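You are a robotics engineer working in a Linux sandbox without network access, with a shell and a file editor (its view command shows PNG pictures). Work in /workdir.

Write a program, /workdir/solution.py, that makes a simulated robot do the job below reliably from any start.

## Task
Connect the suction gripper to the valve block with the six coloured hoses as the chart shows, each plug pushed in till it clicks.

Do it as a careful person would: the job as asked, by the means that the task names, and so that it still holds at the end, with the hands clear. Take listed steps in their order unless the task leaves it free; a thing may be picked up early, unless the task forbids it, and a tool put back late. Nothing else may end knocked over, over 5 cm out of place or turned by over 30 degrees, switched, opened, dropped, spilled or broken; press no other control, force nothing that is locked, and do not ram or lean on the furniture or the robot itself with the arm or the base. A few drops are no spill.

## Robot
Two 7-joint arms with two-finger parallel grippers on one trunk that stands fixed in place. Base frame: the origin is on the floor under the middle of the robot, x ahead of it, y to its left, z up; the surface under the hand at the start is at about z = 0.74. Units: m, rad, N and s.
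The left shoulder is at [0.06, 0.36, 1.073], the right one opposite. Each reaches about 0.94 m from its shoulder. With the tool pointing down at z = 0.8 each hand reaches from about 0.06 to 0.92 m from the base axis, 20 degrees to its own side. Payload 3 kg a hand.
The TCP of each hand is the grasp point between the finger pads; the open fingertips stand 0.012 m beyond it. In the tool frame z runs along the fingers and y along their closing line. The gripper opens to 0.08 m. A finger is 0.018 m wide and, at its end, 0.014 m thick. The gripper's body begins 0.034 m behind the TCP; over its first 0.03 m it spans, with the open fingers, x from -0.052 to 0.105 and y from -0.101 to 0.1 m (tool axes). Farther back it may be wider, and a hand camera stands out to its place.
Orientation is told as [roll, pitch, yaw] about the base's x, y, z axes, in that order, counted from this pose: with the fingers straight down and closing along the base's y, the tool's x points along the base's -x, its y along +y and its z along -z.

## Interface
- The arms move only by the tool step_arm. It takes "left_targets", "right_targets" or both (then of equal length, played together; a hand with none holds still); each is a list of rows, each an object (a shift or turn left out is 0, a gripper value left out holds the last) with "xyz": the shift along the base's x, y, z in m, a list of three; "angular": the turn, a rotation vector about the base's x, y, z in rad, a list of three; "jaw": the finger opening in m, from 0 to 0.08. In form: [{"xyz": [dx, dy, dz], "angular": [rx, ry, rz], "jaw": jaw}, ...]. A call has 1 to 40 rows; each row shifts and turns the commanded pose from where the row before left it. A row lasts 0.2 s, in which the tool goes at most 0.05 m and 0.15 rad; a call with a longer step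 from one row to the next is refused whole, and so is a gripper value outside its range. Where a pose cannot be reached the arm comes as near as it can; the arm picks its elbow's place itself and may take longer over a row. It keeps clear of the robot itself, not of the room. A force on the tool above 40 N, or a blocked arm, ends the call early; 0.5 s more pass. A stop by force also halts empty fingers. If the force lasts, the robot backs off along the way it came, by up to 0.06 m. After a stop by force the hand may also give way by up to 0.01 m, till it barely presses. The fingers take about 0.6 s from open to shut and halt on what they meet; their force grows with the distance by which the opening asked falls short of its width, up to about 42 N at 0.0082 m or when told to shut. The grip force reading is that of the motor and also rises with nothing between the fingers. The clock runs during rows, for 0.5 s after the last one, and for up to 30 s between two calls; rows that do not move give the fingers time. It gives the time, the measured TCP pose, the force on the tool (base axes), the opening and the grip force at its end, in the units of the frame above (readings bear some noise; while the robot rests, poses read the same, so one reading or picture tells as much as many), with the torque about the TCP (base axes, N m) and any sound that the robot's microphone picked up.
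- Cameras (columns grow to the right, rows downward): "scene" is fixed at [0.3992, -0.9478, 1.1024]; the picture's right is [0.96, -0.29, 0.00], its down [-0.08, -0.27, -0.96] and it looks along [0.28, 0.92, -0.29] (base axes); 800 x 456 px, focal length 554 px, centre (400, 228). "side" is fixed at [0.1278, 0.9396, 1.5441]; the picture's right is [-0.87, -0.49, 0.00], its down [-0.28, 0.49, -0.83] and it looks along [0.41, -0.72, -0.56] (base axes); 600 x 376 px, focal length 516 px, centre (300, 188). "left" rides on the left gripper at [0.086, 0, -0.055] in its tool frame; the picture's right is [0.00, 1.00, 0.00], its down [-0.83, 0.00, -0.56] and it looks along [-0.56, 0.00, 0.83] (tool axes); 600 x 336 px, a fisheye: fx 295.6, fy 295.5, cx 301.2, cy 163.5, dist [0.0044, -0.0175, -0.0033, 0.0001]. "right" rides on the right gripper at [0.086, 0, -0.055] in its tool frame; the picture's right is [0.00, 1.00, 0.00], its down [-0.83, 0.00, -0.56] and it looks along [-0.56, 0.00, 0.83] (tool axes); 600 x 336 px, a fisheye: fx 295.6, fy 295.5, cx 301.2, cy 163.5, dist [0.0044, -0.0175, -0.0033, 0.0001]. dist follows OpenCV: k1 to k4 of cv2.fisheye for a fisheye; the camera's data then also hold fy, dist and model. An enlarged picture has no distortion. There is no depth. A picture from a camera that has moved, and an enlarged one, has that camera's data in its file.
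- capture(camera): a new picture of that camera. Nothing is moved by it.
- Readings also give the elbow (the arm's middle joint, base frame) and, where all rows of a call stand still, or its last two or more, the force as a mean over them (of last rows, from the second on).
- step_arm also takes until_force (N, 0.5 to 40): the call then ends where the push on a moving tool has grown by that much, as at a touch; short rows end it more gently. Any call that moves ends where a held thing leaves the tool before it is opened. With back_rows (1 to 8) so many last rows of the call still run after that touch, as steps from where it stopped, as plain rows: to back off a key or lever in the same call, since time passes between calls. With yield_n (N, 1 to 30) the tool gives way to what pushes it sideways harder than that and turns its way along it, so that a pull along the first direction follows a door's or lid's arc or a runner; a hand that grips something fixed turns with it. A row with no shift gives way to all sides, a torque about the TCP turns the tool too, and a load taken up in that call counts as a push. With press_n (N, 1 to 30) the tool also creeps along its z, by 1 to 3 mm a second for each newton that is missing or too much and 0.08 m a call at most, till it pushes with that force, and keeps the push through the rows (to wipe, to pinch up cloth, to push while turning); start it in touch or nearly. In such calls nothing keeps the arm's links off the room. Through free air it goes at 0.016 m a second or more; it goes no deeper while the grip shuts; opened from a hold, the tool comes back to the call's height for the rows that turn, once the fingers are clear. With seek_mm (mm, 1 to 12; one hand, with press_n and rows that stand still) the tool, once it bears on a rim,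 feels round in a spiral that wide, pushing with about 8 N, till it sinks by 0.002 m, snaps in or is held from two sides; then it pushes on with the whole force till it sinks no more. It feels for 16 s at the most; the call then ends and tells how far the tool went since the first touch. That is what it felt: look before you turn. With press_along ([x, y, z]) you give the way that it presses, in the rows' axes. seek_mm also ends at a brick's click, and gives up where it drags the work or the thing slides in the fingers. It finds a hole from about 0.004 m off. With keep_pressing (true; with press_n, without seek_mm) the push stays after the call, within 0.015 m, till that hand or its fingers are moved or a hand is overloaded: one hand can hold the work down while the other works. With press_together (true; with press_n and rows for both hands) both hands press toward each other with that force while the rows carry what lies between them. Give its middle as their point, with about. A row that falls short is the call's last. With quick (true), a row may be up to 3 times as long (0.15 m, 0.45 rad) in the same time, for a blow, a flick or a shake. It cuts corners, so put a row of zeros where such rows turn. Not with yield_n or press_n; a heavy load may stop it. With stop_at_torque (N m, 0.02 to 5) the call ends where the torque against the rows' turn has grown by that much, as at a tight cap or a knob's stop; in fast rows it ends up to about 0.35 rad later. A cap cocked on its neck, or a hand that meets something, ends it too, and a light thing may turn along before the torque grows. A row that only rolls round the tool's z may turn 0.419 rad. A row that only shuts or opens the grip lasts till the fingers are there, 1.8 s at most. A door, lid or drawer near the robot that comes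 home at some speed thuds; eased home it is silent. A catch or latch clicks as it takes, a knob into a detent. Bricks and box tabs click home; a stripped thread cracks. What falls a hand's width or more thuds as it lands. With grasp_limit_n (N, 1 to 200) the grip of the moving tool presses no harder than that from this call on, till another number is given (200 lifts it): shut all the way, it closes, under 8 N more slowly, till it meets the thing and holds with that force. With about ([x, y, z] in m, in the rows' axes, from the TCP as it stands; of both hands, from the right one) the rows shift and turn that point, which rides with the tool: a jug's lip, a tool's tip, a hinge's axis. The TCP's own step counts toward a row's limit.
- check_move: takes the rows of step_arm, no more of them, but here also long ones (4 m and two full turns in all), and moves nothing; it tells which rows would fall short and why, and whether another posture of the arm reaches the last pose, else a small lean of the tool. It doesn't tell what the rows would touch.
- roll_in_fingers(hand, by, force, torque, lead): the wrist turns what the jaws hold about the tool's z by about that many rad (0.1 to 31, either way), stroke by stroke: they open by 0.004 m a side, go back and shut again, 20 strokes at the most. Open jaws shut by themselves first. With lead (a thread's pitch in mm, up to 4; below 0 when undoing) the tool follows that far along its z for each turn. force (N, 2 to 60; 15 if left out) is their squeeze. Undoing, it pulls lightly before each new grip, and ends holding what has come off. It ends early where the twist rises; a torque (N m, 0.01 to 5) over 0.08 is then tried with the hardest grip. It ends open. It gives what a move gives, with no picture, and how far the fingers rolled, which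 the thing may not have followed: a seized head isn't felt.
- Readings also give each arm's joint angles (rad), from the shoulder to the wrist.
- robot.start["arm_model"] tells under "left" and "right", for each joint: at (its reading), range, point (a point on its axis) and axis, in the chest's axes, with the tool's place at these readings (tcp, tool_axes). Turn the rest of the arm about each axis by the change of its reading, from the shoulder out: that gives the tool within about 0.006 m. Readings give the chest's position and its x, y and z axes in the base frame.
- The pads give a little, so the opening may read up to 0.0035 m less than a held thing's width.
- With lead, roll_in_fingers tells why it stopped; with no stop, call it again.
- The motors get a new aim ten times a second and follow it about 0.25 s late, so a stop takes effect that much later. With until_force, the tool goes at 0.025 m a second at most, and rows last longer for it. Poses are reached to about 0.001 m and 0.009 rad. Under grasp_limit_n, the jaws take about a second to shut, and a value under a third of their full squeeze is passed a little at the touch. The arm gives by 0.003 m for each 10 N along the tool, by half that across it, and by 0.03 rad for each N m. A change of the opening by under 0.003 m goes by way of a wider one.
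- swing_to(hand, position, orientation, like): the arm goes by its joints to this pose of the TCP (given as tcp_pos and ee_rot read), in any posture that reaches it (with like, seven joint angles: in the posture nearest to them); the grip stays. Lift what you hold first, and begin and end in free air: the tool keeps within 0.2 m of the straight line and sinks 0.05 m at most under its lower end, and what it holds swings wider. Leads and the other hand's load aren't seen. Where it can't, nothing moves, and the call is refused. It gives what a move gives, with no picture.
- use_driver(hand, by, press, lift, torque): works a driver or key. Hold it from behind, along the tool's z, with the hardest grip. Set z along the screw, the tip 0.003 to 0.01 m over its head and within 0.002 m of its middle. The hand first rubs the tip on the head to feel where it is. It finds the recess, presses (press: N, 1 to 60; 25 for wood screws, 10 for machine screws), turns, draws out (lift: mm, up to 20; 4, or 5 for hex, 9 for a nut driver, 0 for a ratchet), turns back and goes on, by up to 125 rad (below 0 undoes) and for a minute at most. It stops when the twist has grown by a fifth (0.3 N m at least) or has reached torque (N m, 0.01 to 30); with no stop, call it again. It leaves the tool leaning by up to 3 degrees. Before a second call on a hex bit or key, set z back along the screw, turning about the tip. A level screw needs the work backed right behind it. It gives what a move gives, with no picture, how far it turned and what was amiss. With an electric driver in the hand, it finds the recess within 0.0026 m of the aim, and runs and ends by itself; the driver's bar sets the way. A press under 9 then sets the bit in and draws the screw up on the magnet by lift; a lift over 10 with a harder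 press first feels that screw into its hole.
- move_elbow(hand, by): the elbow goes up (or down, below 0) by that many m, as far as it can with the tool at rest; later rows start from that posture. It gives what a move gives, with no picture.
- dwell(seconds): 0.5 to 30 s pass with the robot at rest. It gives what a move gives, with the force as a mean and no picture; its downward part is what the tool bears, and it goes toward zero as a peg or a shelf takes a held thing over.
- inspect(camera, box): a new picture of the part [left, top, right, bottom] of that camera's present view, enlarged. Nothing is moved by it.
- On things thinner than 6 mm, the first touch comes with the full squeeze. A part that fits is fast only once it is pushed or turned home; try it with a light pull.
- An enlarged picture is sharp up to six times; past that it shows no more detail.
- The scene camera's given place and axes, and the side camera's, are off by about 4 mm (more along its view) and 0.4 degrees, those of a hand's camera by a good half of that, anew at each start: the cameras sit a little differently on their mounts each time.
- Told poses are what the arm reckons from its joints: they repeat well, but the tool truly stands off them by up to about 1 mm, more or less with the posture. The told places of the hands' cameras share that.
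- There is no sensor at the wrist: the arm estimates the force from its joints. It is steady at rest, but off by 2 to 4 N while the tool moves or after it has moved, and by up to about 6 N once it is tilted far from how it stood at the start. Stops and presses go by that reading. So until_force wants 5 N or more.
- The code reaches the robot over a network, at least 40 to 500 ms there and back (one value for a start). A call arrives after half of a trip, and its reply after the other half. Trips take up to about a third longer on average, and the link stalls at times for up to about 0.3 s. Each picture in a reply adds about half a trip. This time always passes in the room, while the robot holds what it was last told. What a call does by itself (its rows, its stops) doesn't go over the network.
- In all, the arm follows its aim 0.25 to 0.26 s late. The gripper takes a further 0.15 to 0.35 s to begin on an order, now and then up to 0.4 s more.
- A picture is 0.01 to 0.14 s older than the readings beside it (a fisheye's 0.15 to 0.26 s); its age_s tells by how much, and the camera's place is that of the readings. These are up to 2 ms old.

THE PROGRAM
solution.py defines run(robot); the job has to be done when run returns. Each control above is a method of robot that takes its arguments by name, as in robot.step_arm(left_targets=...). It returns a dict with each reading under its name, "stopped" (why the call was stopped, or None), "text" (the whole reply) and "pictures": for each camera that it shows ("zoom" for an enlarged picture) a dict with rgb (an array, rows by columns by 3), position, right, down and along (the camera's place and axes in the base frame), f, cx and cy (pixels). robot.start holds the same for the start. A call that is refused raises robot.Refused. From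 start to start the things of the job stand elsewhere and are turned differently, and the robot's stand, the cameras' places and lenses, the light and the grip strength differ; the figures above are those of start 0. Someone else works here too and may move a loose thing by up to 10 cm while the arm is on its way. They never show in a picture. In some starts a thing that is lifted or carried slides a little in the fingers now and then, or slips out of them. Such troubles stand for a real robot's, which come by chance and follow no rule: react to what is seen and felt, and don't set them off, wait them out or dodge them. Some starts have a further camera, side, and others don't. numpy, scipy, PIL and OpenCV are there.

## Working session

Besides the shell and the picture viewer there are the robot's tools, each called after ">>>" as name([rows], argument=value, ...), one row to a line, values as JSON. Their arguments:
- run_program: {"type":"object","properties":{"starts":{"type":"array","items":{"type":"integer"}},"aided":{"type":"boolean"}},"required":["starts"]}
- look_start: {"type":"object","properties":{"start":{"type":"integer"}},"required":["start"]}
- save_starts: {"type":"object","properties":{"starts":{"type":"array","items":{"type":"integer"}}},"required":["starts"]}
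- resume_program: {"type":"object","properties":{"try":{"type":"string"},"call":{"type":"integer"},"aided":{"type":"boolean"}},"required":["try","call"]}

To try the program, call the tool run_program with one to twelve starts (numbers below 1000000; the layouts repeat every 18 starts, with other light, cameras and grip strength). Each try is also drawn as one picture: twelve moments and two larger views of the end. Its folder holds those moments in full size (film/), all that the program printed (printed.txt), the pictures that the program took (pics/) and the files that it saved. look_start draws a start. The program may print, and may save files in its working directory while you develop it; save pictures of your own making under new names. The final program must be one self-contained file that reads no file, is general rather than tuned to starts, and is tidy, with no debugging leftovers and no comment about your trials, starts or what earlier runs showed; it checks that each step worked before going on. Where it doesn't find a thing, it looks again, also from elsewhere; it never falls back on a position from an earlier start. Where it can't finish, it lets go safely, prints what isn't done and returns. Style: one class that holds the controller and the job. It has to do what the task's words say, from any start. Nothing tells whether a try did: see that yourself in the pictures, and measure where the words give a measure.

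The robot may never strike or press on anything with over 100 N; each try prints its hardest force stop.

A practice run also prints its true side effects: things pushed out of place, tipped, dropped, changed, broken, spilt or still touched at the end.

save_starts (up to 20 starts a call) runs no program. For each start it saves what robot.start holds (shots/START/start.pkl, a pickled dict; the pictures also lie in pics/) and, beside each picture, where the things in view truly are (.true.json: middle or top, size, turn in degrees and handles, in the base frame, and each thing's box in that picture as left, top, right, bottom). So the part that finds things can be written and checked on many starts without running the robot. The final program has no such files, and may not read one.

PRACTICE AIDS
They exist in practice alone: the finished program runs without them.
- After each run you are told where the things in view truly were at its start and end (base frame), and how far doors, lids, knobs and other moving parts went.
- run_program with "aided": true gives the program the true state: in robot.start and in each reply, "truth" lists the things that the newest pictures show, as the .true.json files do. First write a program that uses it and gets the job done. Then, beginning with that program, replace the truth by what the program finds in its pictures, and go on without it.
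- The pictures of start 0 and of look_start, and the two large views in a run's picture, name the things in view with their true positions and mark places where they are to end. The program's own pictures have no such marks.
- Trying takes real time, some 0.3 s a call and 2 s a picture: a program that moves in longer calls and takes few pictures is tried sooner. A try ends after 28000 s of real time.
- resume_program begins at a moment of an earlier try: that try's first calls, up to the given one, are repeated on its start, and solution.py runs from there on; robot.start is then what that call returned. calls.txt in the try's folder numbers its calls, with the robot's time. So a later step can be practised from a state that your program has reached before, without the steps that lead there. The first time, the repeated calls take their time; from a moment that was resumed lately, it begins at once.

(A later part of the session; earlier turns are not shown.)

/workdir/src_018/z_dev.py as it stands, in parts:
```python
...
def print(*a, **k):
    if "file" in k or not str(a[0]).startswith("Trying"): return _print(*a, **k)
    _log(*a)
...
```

>>> run_program(starts=[200,201,202,203,204,205,206,207,208,209,210,211])

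```text
start 200: the program ran to its end; ended at 939 s after 425 calls; force stops 1, the hardest at 40 N; side effects: none; picture: runs/018_start200/film.png
truly, at the start (base frame, m): blue hose middle [0.667, -0.11, 0.745]; blue hose plug middle [0.657, 0.202, 0.747], turned -176.0 degrees; blue hose plug middle [0.669, -0.421, 0.747], turned 180.0 degrees; red hose middle [0.567, 0.019, 0.743]; red hose plug middle [0.574, 0.331, 0.747], turned 175.0 degrees; red hose plug middle [0.563, -0.293, 0.747], turned 179.0 degrees; yellow hose middle [0.723, 0.08, 0.743]; yellow hose plug middle [0.741, 0.39, 0.747], turned 176.0 degrees; yellow hose plug middle [0.69, -0.23, 0.747], turned 176.0 degrees; green hose middle [0.601, -0.056, 0.746]; green hose plug middle [0.675, 0.243, 0.749], turned 158.0 degrees; green hose plug middle [0.582, -0.365, 0.747], turned -180.0 degrees; black hose middle [0.752, -0.117, 0.744]; black hose plug middle [0.682, 0.182, 0.747], turned -156.0 degrees; black hose plug middle [0.763, -0.426, 0.747], turned -177.0 degrees; orange hose middle [0.702, 0.081, 0.746]
truly, at the end (base frame, m): blue hose middle [0.671, 0.002, 0.761]; blue hose plug middle [0.764, 0.249, 0.776], turned 91.0 degrees; blue hose plug middle [0.764, -0.236, 0.776], turned -90.0 degrees; red hose middle [0.628, 0.026, 0.757]; red hose plug middle [0.764, 0.212, 0.776], turned 90.0 degrees; red hose plug middle [0.764, -0.16, 0.775], turned -90.0 degrees; yellow hose middle [0.669, -0.063, 0.756]; yellow hose plug middle [0.764, 0.173, 0.776], turned 91.0 degrees; yellow hose plug middle [0.764, -0.312, 0.776], turned -92.0 degrees; green hose middle [0.622, -0.029, 0.757]; green hose plug middle [0.764, 0.136, 0.776], turned -90.0 degrees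; green hose plug middle [0.764, -0.198, 0.776], turned 90.0 degrees; black hose middle [0.672, -0.099, 0.764]; black hose plug middle [0.764, 0.097, 0.775], turned 91.0 degrees; black hose plug middle [0.763, -0.35, 0.776], turned -90.0 degrees; orange hose middle [0.624, -0.102, 0.753]
All six hoses are connected.
clock 938.5 wall 2361

start 201: the program ran to its end; ended at 593 s after 256 calls; force stops 0; side effects: none; picture: runs/018_start201/film.png
truly, at the start (base frame, m): blue hose middle [0.697, -0.139, 0.744]; blue hose plug middle [0.721, 0.162, 0.747], turned 157.0 degrees; blue hose plug middle [0.718, -0.448, 0.747], turned 178.0 degrees; red hose middle [0.542, 0.088, 0.743]; red hose plug middle [0.55, 0.399, 0.747], turned 179.0 degrees; red hose plug middle [0.525, -0.223, 0.747], turned 173.0 degrees; yellow hose middle [0.722, 0.074, 0.745]; yellow hose plug middle [0.738, 0.384, 0.747], turned -178.0 degrees; yellow hose plug middle [0.641, -0.22, 0.747], turned 150.0 degrees; green hose middle [0.566, 0.001, 0.743]; green hose plug middle [0.592, 0.311, 0.747], turned 175.0 degrees; green hose plug middle [0.538, -0.309, 0.747], turned 172.0 degrees; black hose middle [0.666, -0.07, 0.743]; black hose plug middle [0.662, 0.241, 0.747], turned 179.0 degrees; black hose plug middle [0.676, -0.382, 0.747], turned -179.0 degrees; orange hose middle [0.662, -0.01, 0.748]
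truly, at the end (base frame, m): blue hose middle [0.668, 0.002, 0.755]; blue hose plug middle [0.764, 0.249, 0.776], turned 91.0 degrees; blue hose plug middle [0.764, -0.236, 0.776], turned -90.0 degrees; red hose middle [0.628, 0.024, 0.757]; red hose plug middle [0.764, 0.212, 0.776], turned 90.0 degrees; red hose plug middle [0.764, -0.16, 0.776], turned -90.0 degrees; yellow hose middle [0.67, -0.069, 0.754]; yellow hose plug middle [0.764, 0.173, 0.776], turned 92.0 degrees; yellow hose plug middle [0.763, -0.312, 0.776], turned -91.0 degrees; green hose middle [0.621, -0.032, 0.755]; green hose plug middle [0.764, 0.136, 0.775], turned 90.0 degrees; green hose plug middle [0.764, -0.198, 0.776], turned -90.0 degrees; black hose middle [0.651, -0.123, 0.753]; black hose plug middle [0.764, 0.098, 0.776], turned 90.0 degrees; black hose plug middle [0.764, -0.35, 0.776], turned -90.0 degrees; orange hose middle [0.639, -0.073, 0.758]
All six hoses are connected.
clock 592.9 wall 1285

start 202: the program ran to its end; ended at 628 s after 286 calls; force stops 0; side effects: none; picture: runs/018_start202/film.png
truly, at the start (base frame, m): blue hose middle [0.753, -0.151, 0.743]; blue hose plug middle [0.744, 0.161, 0.747], turned -176.0 degrees; blue hose plug middle [0.784, -0.459, 0.747], turned -165.0 degrees; red hose middle [0.568, 0.023, 0.743]; red hose plug middle [0.596, 0.333, 0.747], turned 175.0 degrees; red hose plug middle [0.523, -0.285, 0.747], turned 166.0 degrees; yellow hose middle [0.721, 0.019, 0.743]; yellow hose plug middle [0.738, 0.33, 0.747], turned 177.0 degrees; yellow hose plug middle [0.707, -0.291, 0.747], turned -176.0 degrees; green hose middle [0.605, -0.147, 0.744]; green hose plug middle [0.594, 0.162, 0.747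], turned -174.0 degrees; green hose plug middle [0.657, -0.45, 0.747], turned -157.0 degrees; black hose middle [0.707, 0.056, 0.745]; black hose plug middle [0.657, 0.363, 0.747], turned -172.0 degrees; black hose plug middle [0.741, -0.251, 0.747], turned 176.0 degrees; orange hose middle [0.612, -0.088, 0.743]
truly, at the end (base frame, m): blue hose middle [0.668, 0.001, 0.756]; blue hose plug middle [0.764, 0.249, 0.776], turned 92.0 degrees; blue hose plug middle [0.764, -0.236, 0.776], turned -91.0 degrees; red hose middle [0.627, 0.024, 0.757]; red hose plug middle [0.764, 0.212, 0.775], turned 90.0 degrees; red hose plug middle [0.764, -0.16, 0.776], turned -90.0 degrees; yellow hose middle [0.669, -0.065, 0.756]; yellow hose plug middle [0.764, 0.173, 0.776], turned 91.0 degrees; yellow hose plug middle [0.764, -0.312, 0.776], turned -91.0 degrees; green hose middle [0.625, -0.039, 0.756]; green hose plug middle [0.764, 0.136, 0.776], turned 90.0 degrees; green hose plug middle [0.764, -0.198, 0.776], turned -90.0 degrees; black hose middle [0.663, -0.12, 0.755]; black hose plug middle [0.764, 0.097, 0.776], turned 91.0 degrees; black hose plug middle [0.763, -0.35, 0.776], turned -91.0 degrees; orange hose middle [0.623, -0.102, 0.754]
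All six hoses are connected.
clock 628.4 wall 1490

start 203: the program ran to its end; ended at 591 s after 268 calls; force stops 0; side effects: none; picture: runs/018_start203/film.png
truly, at the start (base frame, m): blue hose middle [0.657, -0.072, 0.744]; blue hose plug middle [0.594, 0.23, 0.747], turned -160.0 degrees; blue hose plug middle [0.658, -0.381, 0.747], turned 179.0 degrees; red hose middle [0.556, -0.057, 0.743]; red hose plug middle [0.557, 0.255, 0.747], turned 180.0 degrees; red hose plug middle [0.555, -0.368, 0.747], turned 180.0 degrees; yellow hose middle [0.69, 0.098, 0.743]; yellow hose plug middle [0.655, 0.407, 0.747], turned -176.0 degrees; yellow hose plug middle [0.701, -0.211, 0.747], turned -177.0 degrees; green hose middle [0.604, -0.119, 0.743]; green hose plug middle [0.591, 0.192, 0.747], turned -175.0 degrees; green hose plug middle [0.614, -0.431, 0.747], turned -178.0 degrees; black hose middle [0.719, -0.051, 0.743]; black hose plug middle [0.729, 0.26, 0.747], turned 178.0 degrees; black hose plug middle [0.709, -0.363, 0.747], turned 178.0 degrees; orange hose middle [0.664, 0.062, 0.744]
truly, at the end (base frame, m): blue hose middle [0.663, 0.006, 0.757]; blue hose plug middle [0.764, 0.25, 0.776], turned 91.0 degrees; blue hose plug middle [0.763, -0.235, 0.776], turned -92.0 degrees; red hose middle [0.628, 0.024, 0.757]; red hose plug middle [0.764, 0.212, 0.776], turned 90.0 degrees; red hose plug middle [0.764, -0.16, 0.776], turned -91.0 degrees; yellow hose middle [0.667, -0.067, 0.756]; yellow hose plug middle [0.764, 0.174, 0.776], turned 91.0 degrees; yellow hose plug middle [0.764, -0.312, 0.776], turned -91.0 degrees; green hose middle [0.622, -0.033, 0.755]; green hose plug middle [0.764, 0.136,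 0.776], turned 90.0 degrees; green hose plug middle [0.764, -0.198, 0.776], turned -91.0 degrees; black hose middle [0.656, -0.124, 0.756]; black hose plug middle [0.764, 0.098, 0.776], turned 91.0 degrees; black hose plug middle [0.764, -0.35, 0.776], turned -91.0 degrees; orange hose middle [0.649, -0.068, 0.761]
All six hoses are connected.
clock 591.2 wall 1357

start 204: the program ran to its end; ended at 500 s after 233 calls; force stops 0; side effects: none; picture: runs/018_start204/film.png
truly, at the start (base frame, m): blue hose middle [0.67, -0.083, 0.743]; blue hose plug middle [0.662, 0.229, 0.747], turned -178.0 degrees; blue hose plug middle [0.679, -0.394, 0.747], turned -178.0 degrees; red hose middle [0.573, 0.052, 0.743]; red hose plug middle [0.593, 0.362, 0.747], turned 177.0 degrees; red hose plug middle [0.55, -0.259, 0.747], turned 176.0 degrees; yellow hose middle [0.742, 0.033, 0.744]; yellow hose plug middle [0.778, 0.342, 0.747], turned -7.0 degrees; yellow hose plug middle [0.702, -0.276, 0.747], turned -8.0 degrees; green hose middle [0.605, -0.151, 0.744]; green hose plug middle [0.556, 0.155, 0.747], turned -163.0 degrees; green hose plug middle [0.636, -0.461, 0.747], turned -175.0 degrees; black hose middle [0.733, 0.007, 0.744]; black hose plug middle [0.728, 0.315, 0.747], turned 171.0 degrees; black hose plug middle [0.722, -0.299, 0.747], turned 165.0 degrees; orange hose middle [0.614, -0.068, 0.744]
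truly, at the end (base frame, m): blue hose middle [0.67, 0.009, 0.753]; blue hose plug middle [0.764, 0.25, 0.776], turned 90.0 degrees; blue hose plug middle [0.764, -0.236, 0.776], turned -90.0 degrees; red hose middle [0.628, 0.026, 0.757]; red hose plug middle [0.764, 0.212, 0.776], turned 90.0 degrees; red hose plug middle [0.764, -0.16, 0.776], turned -90.0 degrees; yellow hose middle [0.667, -0.071, 0.755]; yellow hose plug middle [0.764, 0.173, 0.776], turned -89.0 degrees; yellow hose plug middle [0.763, -0.312, 0.776], turned 89.0 degrees; green hose middle [0.621, -0.032, 0.756]; green hose plug middle [0.764, 0.136, 0.776], turned 90.0 degrees; green hose plug middle [0.764, -0.198, 0.776], turned -90.0 degrees; black hose middle [0.652, -0.125, 0.754]; black hose plug middle [0.764, 0.097, 0.776], turned 91.0 degrees; black hose plug middle [0.764, -0.35, 0.776], turned -91.0 degrees; orange hose middle [0.621, -0.107, 0.755]
All six hoses are connected.
clock 499.8 wall 1074

start 205: the program ran to its end; ended at 616 s after 257 calls; force stops 0; side effects: none; picture: runs/018_start205/film.png
truly, at the start (base frame, m): blue hose middle [0.699, -0.065, 0.744]; blue hose plug middle [0.705, 0.245, 0.747], turned -177.0 degrees; blue hose plug middle [0.682, -0.375, 0.747], turned -175.0 degrees; red hose middle [0.598, 0.073, 0.743]; red hose plug middle [0.587, 0.384, 0.747], turned -178.0 degrees; red hose plug middle [0.609, -0.239, 0.747], turned -179.0 degrees; yellow hose middle [0.776, 0.067, 0.743]; yellow hose plug middle [0.755, 0.378, 0.747], turned -176.0 degrees; yellow hose plug middle [0.798, -0.244, 0.747], turned -176.0 degrees; green hose middle [0.686, -0.081, 0.743]; green hose plug middle [0.648, 0.227,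 0.747], turned -174.0 degrees; green hose plug middle [0.722, -0.39, 0.747], turned -174.0 degrees; black hose middle [0.802, -0.05, 0.743]; black hose plug middle [0.786, 0.262, 0.747], turned -177.0 degrees; black hose plug middle [0.818, -0.361, 0.747], turned -177.0 degrees; orange hose middle [0.669, 0.076, 0.744]
truly, at the end (base frame, m): blue hose middle [0.719, 0.058, 0.758]; blue hose plug middle [0.814, 0.3, 0.776], turned 90.0 degrees; blue hose plug middle [0.814, -0.186, 0.776], turned -90.0 degrees; red hose middle [0.678, 0.076, 0.757]; red hose plug middle [0.814, 0.262, 0.776], turned 90.0 degrees; red hose plug middle [0.814, -0.11, 0.776], turned -90.0 degrees; yellow hose middle [0.718, -0.018, 0.755]; yellow hose plug middle [0.814, 0.224, 0.776], turned 91.0 degrees; yellow hose plug middle [0.814, -0.262, 0.776], turned -91.0 degrees; green hose middle [0.673, 0.005, 0.755]; green hose plug middle [0.814, 0.186, 0.776], turned 90.0 degrees; green hose plug middle [0.814, -0.148, 0.776], turned -90.0 degrees; black hose middle [0.703, -0.073, 0.753]; black hose plug middle [0.814, 0.148, 0.776], turned 91.0 degrees; black hose plug middle [0.814, -0.3, 0.776], turned -91.0 degrees; orange hose middle [0.674, -0.044, 0.757]
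All six hoses are connected.
clock 616.3 wall 1236

start 206: the program ran to its end; ended at 462 s after 220 calls; force stops 0; side effects: none; picture: runs/018_start206/film.png
truly, at the start (base frame, m): blue hose middle [0.671, -0.086, 0.743]; blue hose plug middle [0.662, 0.225, 0.747], turned -178.0 degrees; blue hose plug middle [0.68, -0.397, 0.747], turned -178.0 degrees; red hose middle [0.557, -0.001, 0.743]; red hose plug middle [0.557, 0.311, 0.747], turned 180.0 degrees; red hose plug middle [0.557, -0.312, 0.747], turned 180.0 degrees; yellow hose middle [0.719, 0.073, 0.743]; yellow hose plug middle [0.753, 0.383, 0.747], turned 177.0 degrees; yellow hose plug middle [0.688, -0.236, 0.747], turned 177.0 degrees; green hose middle [0.602, -0.105, 0.743]; green hose plug middle [0.603, 0.206, 0.747], turned -178.0 degrees; green hose plug middle [0.596, -0.417, 0.747], turned 179.0 degrees; black hose middle [0.738, 0.044, 0.744]; black hose plug middle [0.703, 0.349, 0.747], turned 178.0 degrees; black hose plug middle [0.751, -0.262, 0.747], turned 172.0 degrees; orange hose middle [0.625, -0.026, 0.743]
truly, at the end (base frame, m): blue hose middle [0.671, 0.009, 0.754]; blue hose plug middle [0.764, 0.25, 0.776], turned 90.0 degrees; blue hose plug middle [0.764, -0.236, 0.776], turned -90.0 degrees; red hose middle [0.628, 0.025, 0.759]; red hose plug middle [0.764, 0.212, 0.776], turned 89.0 degrees; red hose plug middle [0.764, -0.16, 0.776], turned -90.0 degrees; yellow hose middle [0.668, -0.069, 0.755]; yellow hose plug middle [0.764, 0.173, 0.776], turned 91.0 degrees; yellow hose plug middle [0.764, -0.312, 0.776], turned -91.0 degrees; green hose middle [0.622, -0.041, 0.755]; green hose plug middle [0.764, 0.136,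 0.776], turned 90.0 degrees; green hose plug middle [0.764, -0.198, 0.776], turned -90.0 degrees; black hose middle [0.65, -0.125, 0.754]; black hose plug middle [0.764, 0.097, 0.776], turned 91.0 degrees; black hose plug middle [0.764, -0.35, 0.776], turned -91.0 degrees; orange hose middle [0.625, -0.093, 0.756]
All six hoses are connected.
clock 462.0 wall 989

start 207: the program ran to its end; ended at 691 s after 310 calls; force stops 0; side effects: none; picture: runs/018_start207/film.png
truly, at the start (base frame, m): blue hose middle [0.646, -0.125, 0.743]; blue hose plug middle [0.646, 0.187, 0.747], turned -180.0 degrees; blue hose plug middle [0.646, -0.436, 0.747], turned -180.0 degrees; red hose middle [0.544, -0.065, 0.743]; red hose plug middle [0.547, 0.246, 0.747], turned 179.0 degrees; red hose plug middle [0.54, -0.377, 0.747], turned 179.0 degrees; yellow hose middle [0.683, 0.095, 0.743]; yellow hose plug middle [0.673, 0.406, 0.747], turned -178.0 degrees; yellow hose plug middle [0.692, -0.216, 0.747], turned -178.0 degrees; green hose middle [0.586, -0.123, 0.743]; green hose plug middle [0.585, 0.189, 0.747], turned -180.0 degrees; green hose plug middle [0.587, -0.434, 0.747], turned -180.0 degrees; black hose middle [0.864, -0.112, 0.743]; black hose plug middle [0.881, 0.199, 0.747], turned 177.0 degrees; black hose plug middle [0.847, -0.423, 0.747], turned 177.0 degrees; orange hose middle [0.632, -0.03, 0.743]
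truly, at the end (base frame, m): blue hose middle [0.664, 0.003, 0.755]; blue hose plug middle [0.764, 0.249, 0.776], turned 91.0 degrees; blue hose plug middle [0.764, -0.236, 0.776], turned -91.0 degrees; red hose middle [0.628, 0.026, 0.756]; red hose plug middle [0.764, 0.212, 0.776], turned 90.0 degrees; red hose plug middle [0.764, -0.16, 0.776], turned -90.0 degrees; yellow hose middle [0.67, -0.07, 0.754]; yellow hose plug middle [0.764, 0.173, 0.776], turned 91.0 degrees; yellow hose plug middle [0.764, -0.312, 0.776], turned -90.0 degrees; green hose middle [0.622, -0.032, 0.755]; green hose plug middle [0.764, 0.136, 0.776], turned 90.0 degrees; green hose plug middle [0.764, -0.198, 0.776], turned -90.0 degrees; black hose middle [0.81, -0.361, 0.767]; black hose plug middle [0.882, -0.284, 0.766], turned 31.0 degrees; black hose plug middle [0.973, -0.317, 0.749], turned -51.0 degrees; orange hose middle [0.647, -0.084, 0.755]
Not connected: black.
clock 690.9 wall 1257

start 208: the program ran to its end; ended at 474 s after 209 calls; force stops 0; side effects: none; picture: runs/018_start208/film.png
truly, at the start (base frame, m): blue hose middle [0.752, 0.008, 0.743]; blue hose plug middle [0.758, 0.319, 0.747], turned 179.0 degrees; blue hose plug middle [0.747, -0.304, 0.747], turned 179.0 degrees; red hose middle [0.607, 0.068, 0.744]; red hose plug middle [0.645, 0.377, 0.747], turned 172.0 degrees; red hose plug middle [0.548, -0.237, 0.747], turned 166.0 degrees; yellow hose middle [0.688, 0.01, 0.743]; yellow hose plug middle [0.698, 0.322, 0.747], turned 178.0 degrees; yellow hose plug middle [0.679, -0.301, 0.747], turned 178.0 degrees; green hose middle [0.577, -0.049, 0.743]; green hose plug middle [0.588, 0.249, 0.747], turned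 157.0 degrees; green hose plug middle [0.578, -0.349, 0.747], turned 163.0 degrees; black hose middle [0.708, -0.121, 0.743]; black hose plug middle [0.717, 0.19, 0.747], turned 178.0 degrees; black hose plug middle [0.699, -0.432, 0.747], turned 178.0 degrees; orange hose middle [0.643, -0.026, 0.743]
truly, at the end (base frame, m): blue hose middle [0.669, 0.008, 0.756]; blue hose plug middle [0.764, 0.249, 0.776], turned 91.0 degrees; blue hose plug middle [0.763, -0.236, 0.776], turned -92.0 degrees; red hose middle [0.63, 0.022, 0.754]; red hose plug middle [0.764, 0.212, 0.776], turned 90.0 degrees; red hose plug middle [0.763, -0.16, 0.776], turned -90.0 degrees; yellow hose middle [0.669, -0.066, 0.757]; yellow hose plug middle [0.764, 0.173, 0.776], turned 91.0 degrees; yellow hose plug middle [0.763, -0.312, 0.775], turned -90.0 degrees; green hose middle [0.62, -0.032, 0.757]; green hose plug middle [0.764, 0.136, 0.775], turned 90.0 degrees; green hose plug middle [0.764, -0.198, 0.776], turned -90.0 degrees; black hose middle [0.651, -0.13, 0.753]; black hose plug middle [0.764, 0.097, 0.776], turned 91.0 degrees; black hose plug middle [0.763, -0.35, 0.776], turned -90.0 degrees; orange hose middle [0.623, -0.101, 0.755]
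All six hoses are connected.
clock 474.2 wall 938

start 209: the program ran to its end; ended at 676 s after 281 calls; force stops 0; side effects: none; picture: runs/018_start209/film.png
truly, at the start (base frame, m): blue hose middle [0.638, -0.1, 0.743]; blue hose plug middle [0.652, 0.21, 0.747], turned -174.0 degrees; blue hose plug middle [0.632, -0.411, 0.747], turned -177.0 degrees; red hose middle [0.59, 0.077, 0.743]; red hose plug middle [0.617, 0.387, 0.747], turned 175.0 degrees; red hose plug middle [0.566, -0.233, 0.747], turned -180.0 degrees; yellow hose middle [0.746, 0.076, 0.744]; yellow hose plug middle [0.797, 0.383, 0.747], turned 167.0 degrees; yellow hose plug middle [0.695, -0.231, 0.747], turned 172.0 degrees; green hose middle [0.636, -0.086, 0.744]; green hose plug middle [0.614, 0.224, 0.747], turned 178.0 degrees; green hose plug middle [0.694, -0.391, 0.747], turned -166.0 degrees; black hose middle [0.729, -0.095, 0.743]; black hose plug middle [0.71, 0.216, 0.747], turned -176.0 degrees; black hose plug middle [0.748, -0.406, 0.747], turned -176.0 degrees; orange hose middle [0.577, 0.029, 0.744]
truly, at the end (base frame, m): blue hose middle [0.66, 0.004, 0.761]; blue hose plug middle [0.764, 0.249, 0.776], turned 91.0 degrees; blue hose plug middle [0.764, -0.236, 0.776], turned -91.0 degrees; red hose middle [0.628, 0.026, 0.757]; red hose plug middle [0.764, 0.212, 0.776], turned 90.0 degrees; red hose plug middle [0.764, -0.16, 0.776], turned -90.0 degrees; yellow hose middle [0.666, -0.067, 0.756]; yellow hose plug middle [0.764, 0.173, 0.776], turned 91.0 degrees; yellow hose plug middle [0.764, -0.312, 0.776], turned -91.0 degrees; green hose middle [0.644, -0.031, 0.754]; green hose plug middle [0.764, 0.136, 0.776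], turned 90.0 degrees; green hose plug middle [0.764, -0.198, 0.776], turned -90.0 degrees; black hose middle [0.651, -0.125, 0.752]; black hose plug middle [0.764, 0.098, 0.776], turned 90.0 degrees; black hose plug middle [0.764, -0.35, 0.776], turned -90.0 degrees; orange hose middle [0.645, -0.083, 0.759]
All six hoses are connected.
clock 676.0 wall 1394

start 210: the program ran to its end; ended at 606 s after 276 calls; force stops 0; side effects: none; picture: runs/018_start210/film.png
truly, at the start (base frame, m): blue hose middle [0.76, 0.017, 0.743]; blue hose plug middle [0.743, 0.328, 0.747], turned -173.0 degrees; blue hose plug middle [0.758, -0.294, 0.747], turned 179.0 degrees; red hose middle [0.601, -0.037, 0.744]; red hose plug middle [0.66, 0.269, 0.747], turned 172.0 degrees; red hose plug middle [0.543, -0.343, 0.747], turned 170.0 degrees; yellow hose middle [0.701, 0.003, 0.743]; yellow hose plug middle [0.716, 0.314, 0.747], turned 177.0 degrees; yellow hose plug middle [0.686, -0.308, 0.747], turned 177.0 degrees; green hose middle [0.631, -0.126, 0.743]; green hose plug middle [0.587, 0.182, 0.747], turned -169.0 degrees; green hose plug middle [0.648, -0.436, 0.747], turned -177.0 degrees; black hose middle [0.738, -0.062, 0.743]; black hose plug middle [0.729, 0.249, 0.747], turned -178.0 degrees; black hose plug middle [0.746, -0.373, 0.747], turned -178.0 degrees; orange hose middle [0.661, 0.034, 0.744]
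truly, at the end (base frame, m): blue hose middle [0.67, 0.006, 0.753]; blue hose plug middle [0.764, 0.249, 0.776], turned 91.0 degrees; blue hose plug middle [0.763, -0.236, 0.776], turned -94.0 degrees; red hose middle [0.629, 0.03, 0.756]; red hose plug middle [0.764, 0.212, 0.776], turned 91.0 degrees; red hose plug middle [0.764, -0.16, 0.776], turned -90.0 degrees; yellow hose middle [0.669, -0.066, 0.756]; yellow hose plug middle [0.764, 0.173, 0.776], turned 91.0 degrees; yellow hose plug middle [0.764, -0.312, 0.776], turned -91.0 degrees; green hose middle [0.621, -0.031, 0.757]; green hose plug middle [0.764, 0.135, 0.776], turned 91.0 degrees; green hose plug middle [0.764, -0.198, 0.776], turned -90.0 degrees; black hose middle [0.651, -0.127, 0.755]; black hose plug middle [0.764, 0.098, 0.776], turned -90.0 degrees; black hose plug middle [0.763, -0.35, 0.776], turned 90.0 degrees; orange hose middle [0.623, -0.098, 0.755]
All six hoses are connected.
clock 605.9 wall 1228

start 211: the program ran to its end; ended at 498 s after 212 calls; force stops 0; side effects: none; picture: runs/018_start211/film.png
truly, at the start (base frame, m): blue hose middle [0.668, -0.103, 0.743]; blue hose plug middle [0.666, 0.208, 0.747], turned -180.0 degrees; blue hose plug middle [0.67, -0.415, 0.747], turned -180.0 degrees; red hose middle [0.556, -0.005, 0.743]; red hose plug middle [0.561, 0.306, 0.747], turned 179.0 degrees; red hose plug middle [0.551, -0.317, 0.747], turned 179.0 degrees; yellow hose middle [0.692, -0.022, 0.743]; yellow hose plug middle [0.698, 0.289, 0.747], turned 179.0 degrees; yellow hose plug middle [0.686, -0.334, 0.747], turned 179.0 degrees; green hose middle [0.577, -0.125, 0.743]; green hose plug middle [0.598, 0.186, 0.747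], turned 176.0 degrees; green hose plug middle [0.556, -0.436, 0.747], turned 176.0 degrees; black hose middle [0.714, -0.105, 0.743]; black hose plug middle [0.723, 0.207, 0.747], turned 178.0 degrees; black hose plug middle [0.705, -0.416, 0.747], turned 178.0 degrees; orange hose middle [0.537, 0.058, 0.743]
truly, at the end (base frame, m): blue hose middle [0.667, 0.008, 0.755]; blue hose plug middle [0.764, 0.25, 0.776], turned 91.0 degrees; blue hose plug middle [0.764, -0.236, 0.776], turned -90.0 degrees; red hose middle [0.628, 0.025, 0.757]; red hose plug middle [0.764, 0.212, 0.775], turned 90.0 degrees; red hose plug middle [0.764, -0.16, 0.776], turned -90.0 degrees; yellow hose middle [0.669, -0.069, 0.754]; yellow hose plug middle [0.764, 0.174, 0.775], turned 90.0 degrees; yellow hose plug middle [0.764, -0.312, 0.776], turned -90.0 degrees; green hose middle [0.622, -0.031, 0.754]; green hose plug middle [0.764, 0.136, 0.776], turned 90.0 degrees; green hose plug middle [0.764, -0.198, 0.776], turned -90.0 degrees; black hose middle [0.65, -0.125, 0.754]; black hose plug middle [0.764, 0.098, 0.776], turned 91.0 degrees; black hose plug middle [0.764, -0.35, 0.776], turned -90.0 degrees; orange hose middle [0.621, -0.108, 0.755]
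All six hoses are connected.
clock 498.0 wall 972
```

```bash
cd /workdir; W=200 ./hl 018 207 0 140 -a | cut -c1-250 | tail -n +12 | head -60; W=120 ./hl 018 207 140 2000 | tail -22
```

```text
16 chart {'left': {'blue': 0, 'red': 1, 'yellow': 2, 'green': 3, 'black': 4, 'orange': 5}, 'right': {'blue': np.int64(2), 'red': np.int64(0), 'yellow': np.int64(4), 'green': np.int64(1), 'black': np.i
20 #13 l n=10 [.4989, .1984, 1.0353] [-.002, -.002, .001] err [-1.5 -0. .3] F [-.4, -.3, -.6] w .08 J [.3 -.2 0. 2.4 0. .9 .3]
20 #13 r n=10 [.5001, -.3007, 1.0351] [.0, -.003, .002] err [-.3 .9 .1] F [-1.0, .6, 2.0] w .08 J [.2 -.3 -.1 2.5 -0. .9 .2]
20 ends red {'l': (([.546, .244]), 2.48), 'r': (([.539, -.377]), 2.52)}
20 ends orange {'l': (([.625, .278]), 2.56), 'r': (([.636, -.342]), 2.55)}
20 ends yellow {'l': (([.673, .406]), 2.34), 'r': (([.691, -.217]), 2.39)}
20 ends green {'l': (([.584, .186]), 2.5), 'r': (([.586, -.435]), 2.51)}
20 ends blue {'l': (([.645, .183]), 2.54), 'r': (([.644, -.437]), 2.47)}
20 ends black {}
25 #16 l n=4 [.4991, .1984, 1.0353] [-.002, -.002, .001] err [-1.3 -0. .3] F [.1, -.6, .1] w .08 J [.3 -.2 0. 2.4 0. .9 .3]
25 #16 r n=4 [.5002, -.3007, 1.035] [.0, -.003, .002] err [-.2 .9] F [-.9, .5, 2.1] w .08 J [.2 -.3 -.1 2.5 -0. .9 .2]
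31 #19 l n=22 [.8124, .3087, 1.0353] [-.002, .098, -1.897] err [-2. .3 .3] F [-.9, .1, .3] w .08 J [.1 .7 0. 1.1 -.1 1.3 -1.8]
31 #19 r n=22 [.813, -.4112, 1.0352] [.0, .101, 1.9] err [-1.4 .4 .2] F [-.5, -1.4, 1.0] w .08 J [-0. .7 -.1 1.1 -.1 1.3 -1.9]
31 ends red {'l': (([.546, .245]), 2.49), 'r': (([.539, -.377]), 2.52)}
31 ends orange {'l': (([.625, .279]), 2.56), 'r': (([.636, -.342]), 2.55)}
31 ends yellow {'l': (([.673, .405]), 2.28), 'r': (([.691, -.217]), 2.39)}
31 ends green {'l': (([.584, .186]), 2.5), 'r': (([.586, -.435]), 2.51)}
31 ends blue {'l': (([.645, .183]), 2.55), 'r': (([.647, -.437]), 2.48)}
31 ends black {'l': (([.881, .194]), 2.37), 'r': (([.849, -.423]), 2.37)}
31 NEXT black call 21 m001_next
31 take {'r': 'black plug [.847 -.439 .757 1.52 .2 -.12] d=-.014 jaw=.026 c=1.89'}
40 #22 r n=13 [.8459, -.4383, .8177] [-.119, -.199, 1.518] err [-1.1 1. .3] F [-.9, -.7, 2.3] w .0264 J [-.1 1.1 0. 1.1 .3 .9 -1.8]
40 close r black plug [.847 -.433 .754 1.429 .2] d=-.014 jaw=.026 c=1.83 1.34 m002_close
42 #24 r n=3 [.845, -.432, .7944] [.002, -.199, 1.428] err [-1.6 1.1 .1] F [.1, 1.2, 1.2] w .0264 J [-.1 1.2 -0. .9 .2 1.1 -1.7]
43 #25 r n=3 [.8454, -.4319, .7751] [.0, -.199, 1.43] err [-1.2 1.2 .8] F [-.5, .3, 3.4] w .0264 J [-.1 1.2 -0. .8 .2 1.1 -1.7]
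45 #26 r n=2 [.8465, -.4334, .7741] [.002, -.199, 1.43] err [-.1 -.3 -.2] F [.1, -.3, 2.5] w .0264 J [-.1 1.3 -0. .8 .2 1.1 -1.7]
48 #27 r n=12 {'until_force': 8} [.8467, -.4331, .7543] [.002, -.199, 1.43] err [.1 -0. -0.] F [-.7, -.6, 2.9] w .0264 J [-.1 1.3 -0. .8 .2 1.1 -1.7]
49 #28 r n=1 [.8467, -.4331, .7543] [.002, -.199, 1.43] err [.1 -0. -0.] F [-.8, -.5, 2.8] w .0121 J [-.1 1.3 -0. .8 .2 1.1 -1.7]
49 gripped r .0121
49 lay_out right
49 RELAY [([.79, -.65, .9]), ([.74, -.65, 1.24]), ([.65, -.55, 1.39]), ([.65, -.09, 1.39]), ([.65, -.1 , 1.31]), ([.65, -.23, 1.2]), ([.65, -.39, 1.05]), ([.65, -.53, .92]), ([.65, -.62, .84])]
54 #29 l n=22 [.4996, .3989, 1.0351] [.002, -.004, .004] err [-.8 .5 .1] F [-.4, 1.2, -.5] w .08 J [0. -.3 -.1 2.5 -0. .9 -.1]
62 #30 r n=40 [.7352, -.6535, 1.2425] [-.404, -.192, 1.803] err [80.8 -101.9 -147.5] F [-2.4, .4, 1.7] w .0 J [-.6 .5 .1 .9 .4 1.5 -2.3]
['heard: thud', 'stopped in row 32 (right hand): the held thing left the tool; the commanded pose is now the measured one']
63 #31 r n=1 [.7351, -.6536, 1.2424] [-.404, -.192, 1.803] err [-.1 -.1 -.1] F [-2.5, .3, 1.4] w .0201 J [-.6 .5 .1 .9 .4 1.5 -2.3]
63 !! lay_out the black hose slipped from the right hand
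63 Trying again: the black hose slipped from the right hand.
69 #32 l n=22 [.4994, .1984, 1.036] [.002, -.004, .002] err [-1. -0. 1.] F [-1.1, -.5, .2] w .08 J [.2 -.2 .2 2.4 0. .9 .3]
69 #32 r n=22 [.5005, -.3009, 1.0356] [.002, .002, .0] err [.1 .7 .6] F [.9, .1, .6] w .08 J [-.2 -.3 .3 2.5 .1 1.]
69 ends black {'l': (([.733, -.122]), 1.97), 'r': (([.672, -.566]), 2.51)}
69 m003_map
69 take {'r': 'black READY [.676 -.556 .755 -1.88 .26] d=.009 jaw=.026 c=.00'}
77 #35 r n=25 [.6753, -.555, .8143] [.004, -.256, -1.875] err [-.5 .9 -.4] F [.0, -.6, .4] w .0257 J [-.3 .7 0. 1.8 -.4 .7 1.9]
77 close r black READY [.677 -.559 .755 -1.899 .26] d=.009 jaw=.026 c=.00 1.49 m004_close
78 #37 r n=2 [.6763, -.5571, .7937] [.002, -.264, -1.899] err [-.4 1.4 -1.] F [-.9, .2, 2.2] w .0257 J [-.3 .7 0. 1.8 -.4 .7 2.]
80 #38 r n=3 [.6763, -.5578, .7743] [.002, -.264, -1.899] err [-.4 .7 -.4] F [-2.0, .2, 2.4] w .0257 J [-.3 .8 -0. 1.8 -.4 .7 2.]
83 #39 r n=12 {'until_force': 8} [.6763, -.5574, .7549] [.002, -.264, -1.899] err [-.4 1.1 .2] F [-.3, -.3, 4.1] w .0257 J [-.2 .8 -.1 1.8 -.3 .6 1.9]
85 #40 r n=1 [.6762, -.5572, .7546] [.002, -.264, -1.899] err [-.5 1.3 -.1] F [-.7, .4, 5.6] w .0124 J [-.2 .8 -.1 1.8 -.3 .6 1.9]
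85 gripped r .0124
85 drawing [.677 -.662 .835 -1.571 .26] 3.8
85 take {'l': 'black plug [.718 -.118 .754 -.221 .2] d=-.014 jaw=.026 c=1.83'}
90 #41 l n=19 [.7167, -.1182, .815] [.002, -.204, -.218] err [-.9 -.1 .7] F [-.4, -.5, -.1] w .0257 J [.5 1.1 .2 1. -.3 .8 .6]
90 close l black plug [.719 -.116 .754 -.248 .2] d=-.014 jaw=.026 c=1.83 1.28 m005_close
92 #43 l n=2 [.7177, -.1166, .7951] [.002, -.204, -.244] err [-1. -.1 .8] F [-.3, -.7, 1.0] w .0257 J [.5 1.2 .2 1. -.3 .8 .5]
93 #44 l n=3 [.7177, -.1167, .775] [.002, -.202, -.244] err [-1. -.2 .7] F [1.0, -.4, -.5] w .0257 J [.5 1.2 .2 1. -.3 .8 .5]
94 #45 l n=2 [.7187, -.1164, .7742] [-.002, -.201, -.251] err [0. .1 -.1] F [.3, -1.8, 1.1] w .0257 J [.5 1.2 .2 1. -.3 .8 .5]
98 #46 l n=12 {'until_force': 8} [.7187, -.1165, .7546] [-.002, -.201, -.251] err [0. -0. .3] F [-.8, -1.2, .6] w .0257 J [.5 1.3 .2 .9 -.3 .8 .5]
99 #47 l n=1 [.7187, -.1165, .7545] [-.002, -.201, -.25] err [0. -0. .2] F [-.6, -1.4, 1.1] w .0121 J [.5 1.3 .2 .9 -.3 .8 .5]
99 gripped l .0121
99 lay_out left
[the right tool went since the first touch: [.0013, .0008, .0023]]
285 NEXT orange call 121 m016
285 take l: orange READY [.625 .267 .755 1.588 .26] c=.00, r: orange READY [.636 -.331 .755 -1.561 .26] c=.00 > lR c=.00 1.47 m017 > rS c=.30 1.45 m018 | IN r | IN l
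365 NEXT blue call 155 m019
365 take l: blue READY [.644 .172 .755 1.571 .26] c=.00, r: blue READY [.637 -.425 .755 -1.655 .26] c=.00 > lR c=.00 1.46 m020 > rR c=.00 1.49 m021 | IN l | IN r
446 NEXT green call 191 m022
446 take l: green READY [.584 .175 .755 1.559 .26] c=.00, r: green READY [.586 -.424 .755 -1.572 .26] c=.00 > lR c=.00 1.44 m023 > rR c=.00 1.47 m024 | IN l | IN r
522 NEXT red call 225 m025
522 take l: red READY [.546 .233 .755 1.554 .26] c=.00, r: red READY [.539 -.366 .755 -1.571 .26] c=.00 > lR c=.00 1.49 m026 > rR c=.00 1.49 m027 | IN l | IN r
609 !! next_hose no loose hose was found that can be taken
609 Trying again: no loose hose was found that can be taken.
609 put_down
635 !! next_hose no loose hose was found that can be taken
635 Trying again: no loose hose was found that can be taken.
635 put_down
660 !! next_hose no loose hose was found that can be taken
660 Trying again: no loose hose was found that can be taken.
660 put_down
686 !! next_hose no loose hose was found that can be taken
686 Trying again: no loose hose was found that can be taken.
686 put_down
690 END wall 1257
```

View /workdir/runs/018_start207/film.png

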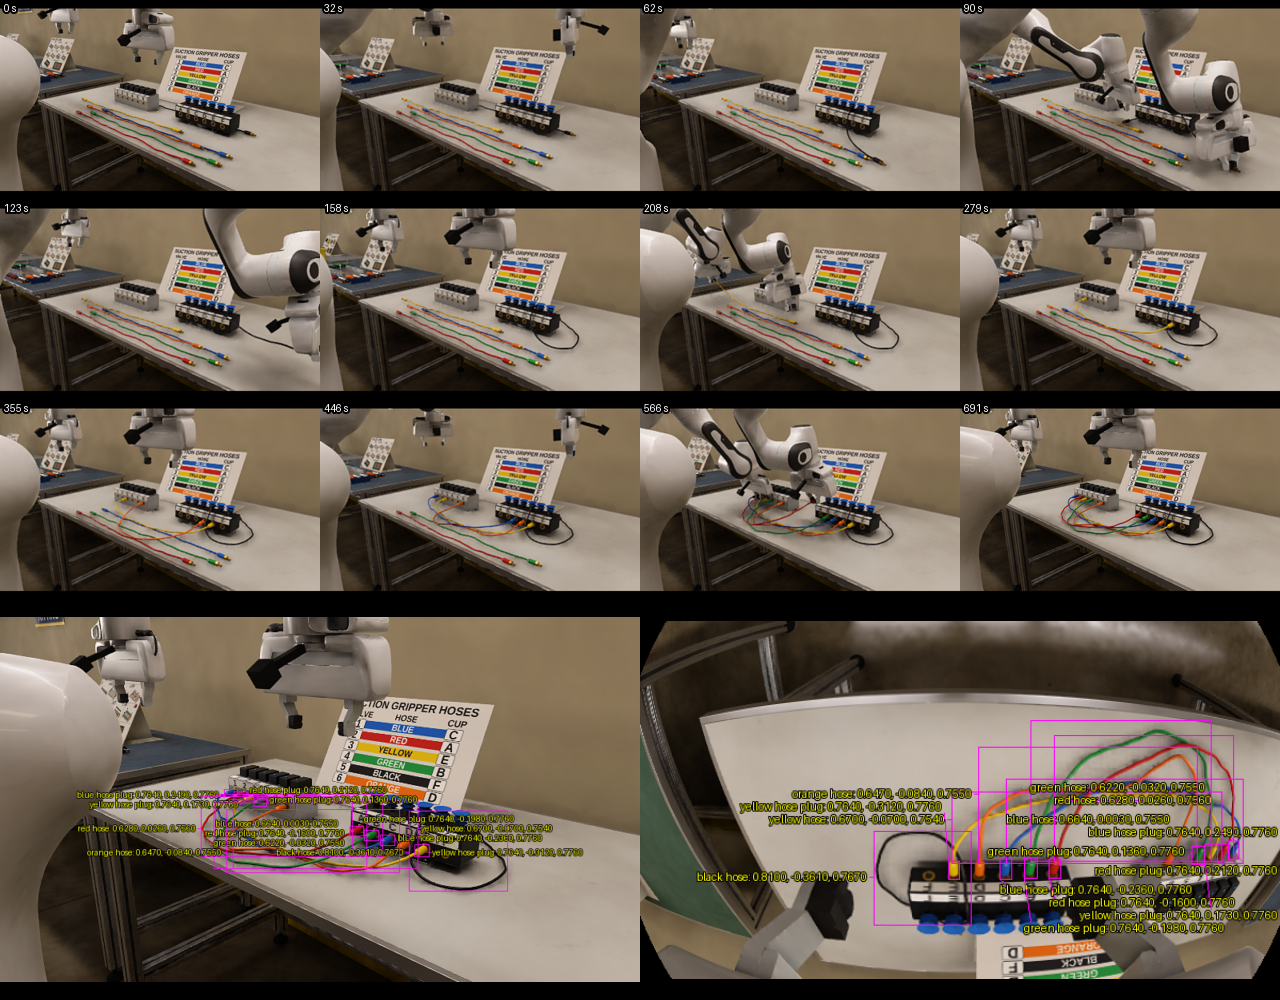

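```bash
cd /workdir && W=200 ./hl 018 207 99 205 -a | cut -c1-250 | head -64; ls runs/018_start207/*.jpg | xargs -n1 basename | tr '\n' ' '; ls runs/018_start207/film
```

```text
99 #47 l n=1 [.7187, -.1165, .7545] [-.002, -.201, -.25] err [0. -0. .2] F [-.6, -1.4, 1.1] w .0121 J [.5 1.3 .2 .9 -.3 .8 .5]
99 gripped l .0121
99 lay_out left
99 laying {'l': ([.634, .382, .774, -1.571, .2 ,]), 'r': ([.634, -.199, .82 , -1.571, .26 ,])}
103 #48 l n=38 [.6853, .0911, .8361] [.005, -.206, -.791] err [50.9 -291.3 61.6] F [-.4, 2.9, -1.0] w .0 J [0. .7 .4 1.8 -.3 .5 -.2]
103 #48 r n=38 [.6587, -.4118, .8348] [.002, -.256, -1.761] err [24.3 -212.8 14.8] F [-.5, 2.9, 3.3] w .0124 J [0. .5 -.1 2. -.3 .7 2.]
['stopped in row 16 (left hand): the held thing left the tool; the commanded pose is now the measured one']
105 #49 l n=1 [.6844, .085, .8361] [.004, -.206, -.793] err [-.9 -6.1] F [.7, -.2, -1.6] w .0201 J [0. .7 .4 1.8 -.3 .5 -.2]
105 !! lay_out the black hose slipped from the left hand
105 Trying again: the black hose slipped from the left hand.
108 #50 l n=14 [.4992, .1924, 1.0342] [.0, .0, .002] err [-1.2 -6. -.8] F [-.6, -.8, -.9] w .0797 J [-.1 -.2 .4 2.4 .1 1. .3]
108 ends black {'l': (([.771, -.062]), 1.86)}
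108 m006_map
108 drawing [.659 -.662 .835 -1.571 .256] 3.8
108 draw right [.6587 -.6616 .835 -1.5708 .256]
114 #52 r n=16 [.6587, -.6636, .8343] [.004, -.26, -1.576] err [0. -2. -.7] F [-.3, 1.3, 1.3] w .0124 J [-.3 .7 -.1 1.8 -.3 .6 1.4]
115 #53 l n=4 [.4993, .1925, 1.0345] [.0, .0, -.002] err [-1.1 -5.9 -.5] F [-.1, -.3, -.5] w .0797 J [-.1 -.2 .4 2.4 .1 1. .3]
115 ends black {}
115 m007_map
115 drawing None inf
118 #55 l n=4 [.4993, .1925, 1.0345] [.0, .0, -.002] err [-1.1 -5.9 -.5] F [.5, -.5, -.1] w .0797 J [-.1 -.2 .4 2.4 .1 1. .3]
122 #57 l n=12 [.6238, .3622, 1.035] [-.002, .199, -.004] err [-.6 -6.2] F [.5, -1.3, -.4] w .0797 J [-.2 .2 .2 1.9 -0. 1.3]
122 ends black {}
122 m008_map
122 drawing None inf
127 #59 l n=12 [.4997, .1925, 1.0344] [.005, .002, .002] err [-.7 -5.9 -.6] F [.6, -.4, .4] w .0797 J [-0. -.2 .4 2.4 .1 1. .3]
127 ends black {}
127 m009_map
127 drawing None inf
127 RELAY [([.66, -.65, .9]), ([.66, -.65, 1.24]), ([.65, -.55, 1.39]), ([.65, -.09, 1.39]), ([.65, -.1 , 1.31]), ([.65, -.23, 1.2]), ([.65, -.39, 1.05]), ([.65, -.53, .92]), ([.65, -.62, .84])]
131 #61 l n=10 [.5001, .3923, 1.0344] [.004, .002, .0] err [-.3 -6.1 -.6] F [-.1, .1, .5] w .0797 J [-.2 -.3 .2 2.5 .1 .9 -.1]
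138 #62 r n=29 [.6532, -.557, 1.3907] [.55, -.262, -1.257] err [-1.2 -5.4 .7] F [-.3, 2.3, .9] w .0 J [-.4 -.1 0. 1.5 .2 1.1 .8]
['heard: thud', 'stopped in row 29 (right hand): the held thing left the tool; the commanded pose is now the measured one']
139 #63 r n=1 [.6532, -.5572, 1.3903] [.55, -.262, -1.257] err [0. -.2 -.4] F [-.6, 1.5, 1.2] w .0201 J [-.4 -.1 0. 1.5 .2 1.1 .8]
139 Trying again: the black hose slipped from the right hand.
144 #64 l n=18 [.4997, .1917, 1.0354] [.004, .002, .0] err [-.7 -6.7 .4] F [.8, -.8, -.4] w .0797 J [-.1 -.2 .4 2.4 .1 1. .3]
144 #64 r n=18 [.5004, -.3028, 1.0344] [.004, .005, -.002] err [-0. -1.2 -.6] F [.3, .1, 2.0] w .0797 J [-.1 -.3 .2 2.5 .1 1. .1]
149 #67 l n=12 [.6239, .3618, 1.035] [.002, .197, -.002] err [-.5 -6.6] F [.3, -1.4, -.3] w .0797 J [-.2 .2 .2 1.9 -0. 1.3]
149 #67 r n=12 [.6242, -.4728, 1.0343] [.002, .203, .004] err [-.2 -1.2 -.7] F [-.8, .0, 1.0] w .0797 J [-.2 .2 .1 1.8 -.1 1.3 -.2]
149 ends black {}
149 m010_map
154 #70 l n=12 [.5001, .1921, 1.0349] [.007, .002, -.003] err [-.3 -6.3 -.1] F [.9, -.3, -.7] w .0797 J [-0. -.2 .4 2.4 .1 1. .3]
154 #70 r n=12 [.5006, -.3023, 1.0343] [.0, .003, -.004] err [.2 -.7 -.7] F [-1.2, -.4, 1.9] w .0797 J [-.1 -.3 .2 2.5 .1 1. .1]
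154 ends black {}
154 m011_map
154 Trying again: the plugs of the black hose could not be got at.
154 put_down
158 #73 l n=4 [.5003, .1921, 1.0349] [.007, .002, -.003] err [-.1 -6.3 -.1] F [.7, -1.4, .1] w .0797 J [-0. -.2 .4 2.4 .1 1. .3]
158 #73 r n=4 [.5007, -.3023, 1.0343] [.0, .003, -.004] err [.3 -.7 -.7] F [-1.5, -.2, 2.0] w .0797 J [-.1 -.3 .2 2.5 .1 1. .1]
158 ends red {'l': (([.547, .245]), 2.51), 'r': (([.539, -.377]), 2.54)}
158 ends orange {'l': (([.625, .279]), 2.56), 'r': (([.636, -.342]), 2.56)}
158 ends yellow {'l': (([.674, .406]), 2.41), 'r': (([.692, -.218]), 2.3)}
158 ends green {'l': (([.584, .186]), 2.5), 'r': (([.586, -.435]), 2.52)}
158 ends blue {'l': (([.645, .183]), 2.51), 'r': (([.633, -.437]), 2.39)}
158 ends black {}
163 #76 l n=4 [.5003, .1921, 1.0349] [.007, .002, -.003] err [-.1 -6.3 -.1] F [.6, -.2, .2] w .0797 J [-0. -.2 .4 2.4 .1 1. .3]
163 #76 r n=4 [.5007, -.3024, 1.0343] [.0, .003, -.004] err [.3 -.8 -.7] F [-1.4, -.3, 1.8] w .0797 J [-.1 -.3 .2 2.5 .1 1. .1]
170 #79 l n=22 [.8132, .302, 1.0347] [.005, .101, -1.903] err [-1.2 -6.4 -.3] F [-.4, -.3, -.2] w .0797 J [-.1 .7 .4 1.1 -.4 1.3 -1.7]
170 #79 r n=22 [.8136, -.4127, 1.0345] [.002, .101, 1.902] err [-.8 -1.1 -.5] F [-1.1, .0, .7] w .0797 J [-.2 .7 .2 1.1 -.3 1.3 -1.8]
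170 ends red {'l': (([.547, .245]), 2.51), 'r': (([.539, -.377]), 2.54)}
170 ends orange {'l': (([.625, .279]), 2.54), 'r': (([.636, -.342]), 2.55)}
170 ends yellow {'l': (([.673, .405]), 2.31), 'r': (([.692, -.217]), 2.28)}
170 ends green {'l': (([.584, .186]), 2.5), 'r': (([.586, -.435]), 2.51)}
170 ends blue {'l': (([.645, .183]), 2.53), 'r': (([.635, -.435]), 2.41)}
m001_next.jpg m002_close.jpg m003_map.jpg m004_close.jpg m005_close.jpg m006_map.jpg m007_map.jpg m008_map.jpg m009_map.jpg m010_map.jpg m011_map.jpg m012_next.jpg m013_close.jpg m014_map.jpg m015_close.jpg m016_next.jpg m017_close.jpg m018_close.jpg m019_next.jpg m020_close.jpg m021_close.jpg m022_next.jpg m023_close.jpg m024_close.jpg m025_next.jpg m026_close.jpg m027_close.jpg 00_0s.png
01_32s.png
02_62s.png
03_90s.png
04_123s.png
05_158s.png
06_208s.png
07_279s.png
08_355s.png
09_446s.png
10_566s.png
11_691s.png
```

```bash
cd /workdir && python - <<'E'
from PIL import Image
R='runs/018_start207/'
ims=[Image.open(R+f).convert('RGB') for f in ('m001_next.jpg','m003_map.jpg','m014_map.jpg')]
print([i.size for i in ims])
f=[Image.open(R+'film/'+n).convert('RGB') for n in ('00_0s.png','02_62s.png','05_158s.png')]
print(f[0].size)
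W=Image.new('RGB',(1500,387*2+330),'black')
W.paste(ims[0].crop((250,0,1000,387)),(0,0)); W.paste(ims[1].crop((250,0,1000,387)),(750,0))
for k,i in enumerate(f):
    w,h=i.size; c=i.crop((int(.48*w),int(.42*h),int(.9*w),int(.9*h))).resize((500,322),Image.LANCZOS); W.paste(c,(500*k,387))
W.crop((0,0,1500,387+322)).save('v/a.png')
E
ls runs/018_start207/pics | tr '\n' ' ' | cut -c1-900
```

```text
[(1000, 387), (1000, 387), (1000, 387)]
(640, 400)
000_left.json 000_left.png 000_right.json 000_right.png 000_scene.json 000_scene.png 000_side.json 000_side.png 002_left.json 002_left.png 003_right.json 003_right.png 006_left.json 006_left.png 007_right.json 007_right.png 009_left.json 009_left.png 010_right.json 010_right.png 013_right.json 013_right.png 014_zoom.json 014_zoom.png 016_left.json 016_left.png 017_right.json 017_right.png 020_left.json 020_left.png 021_right.json 021_right.png 024_left.json 024_left.png 025_right.json 025_right.png 028_right.json 028_right.png 042_left.json 042_left.png 043_right.json 043_right.png 046_right.json 046_right.png 054_left.json 054_left.png 065_left.json 065_left.png 069_left.json 069_left.png 071_left.json 071_left.png 074_left.json 074_left.png 076_left.json 076_left.png 083_left.json 083_left.png 084_right.json 084_right.png 087_left.json 087_left.png 088_right.json 088_right.png 090_left
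```

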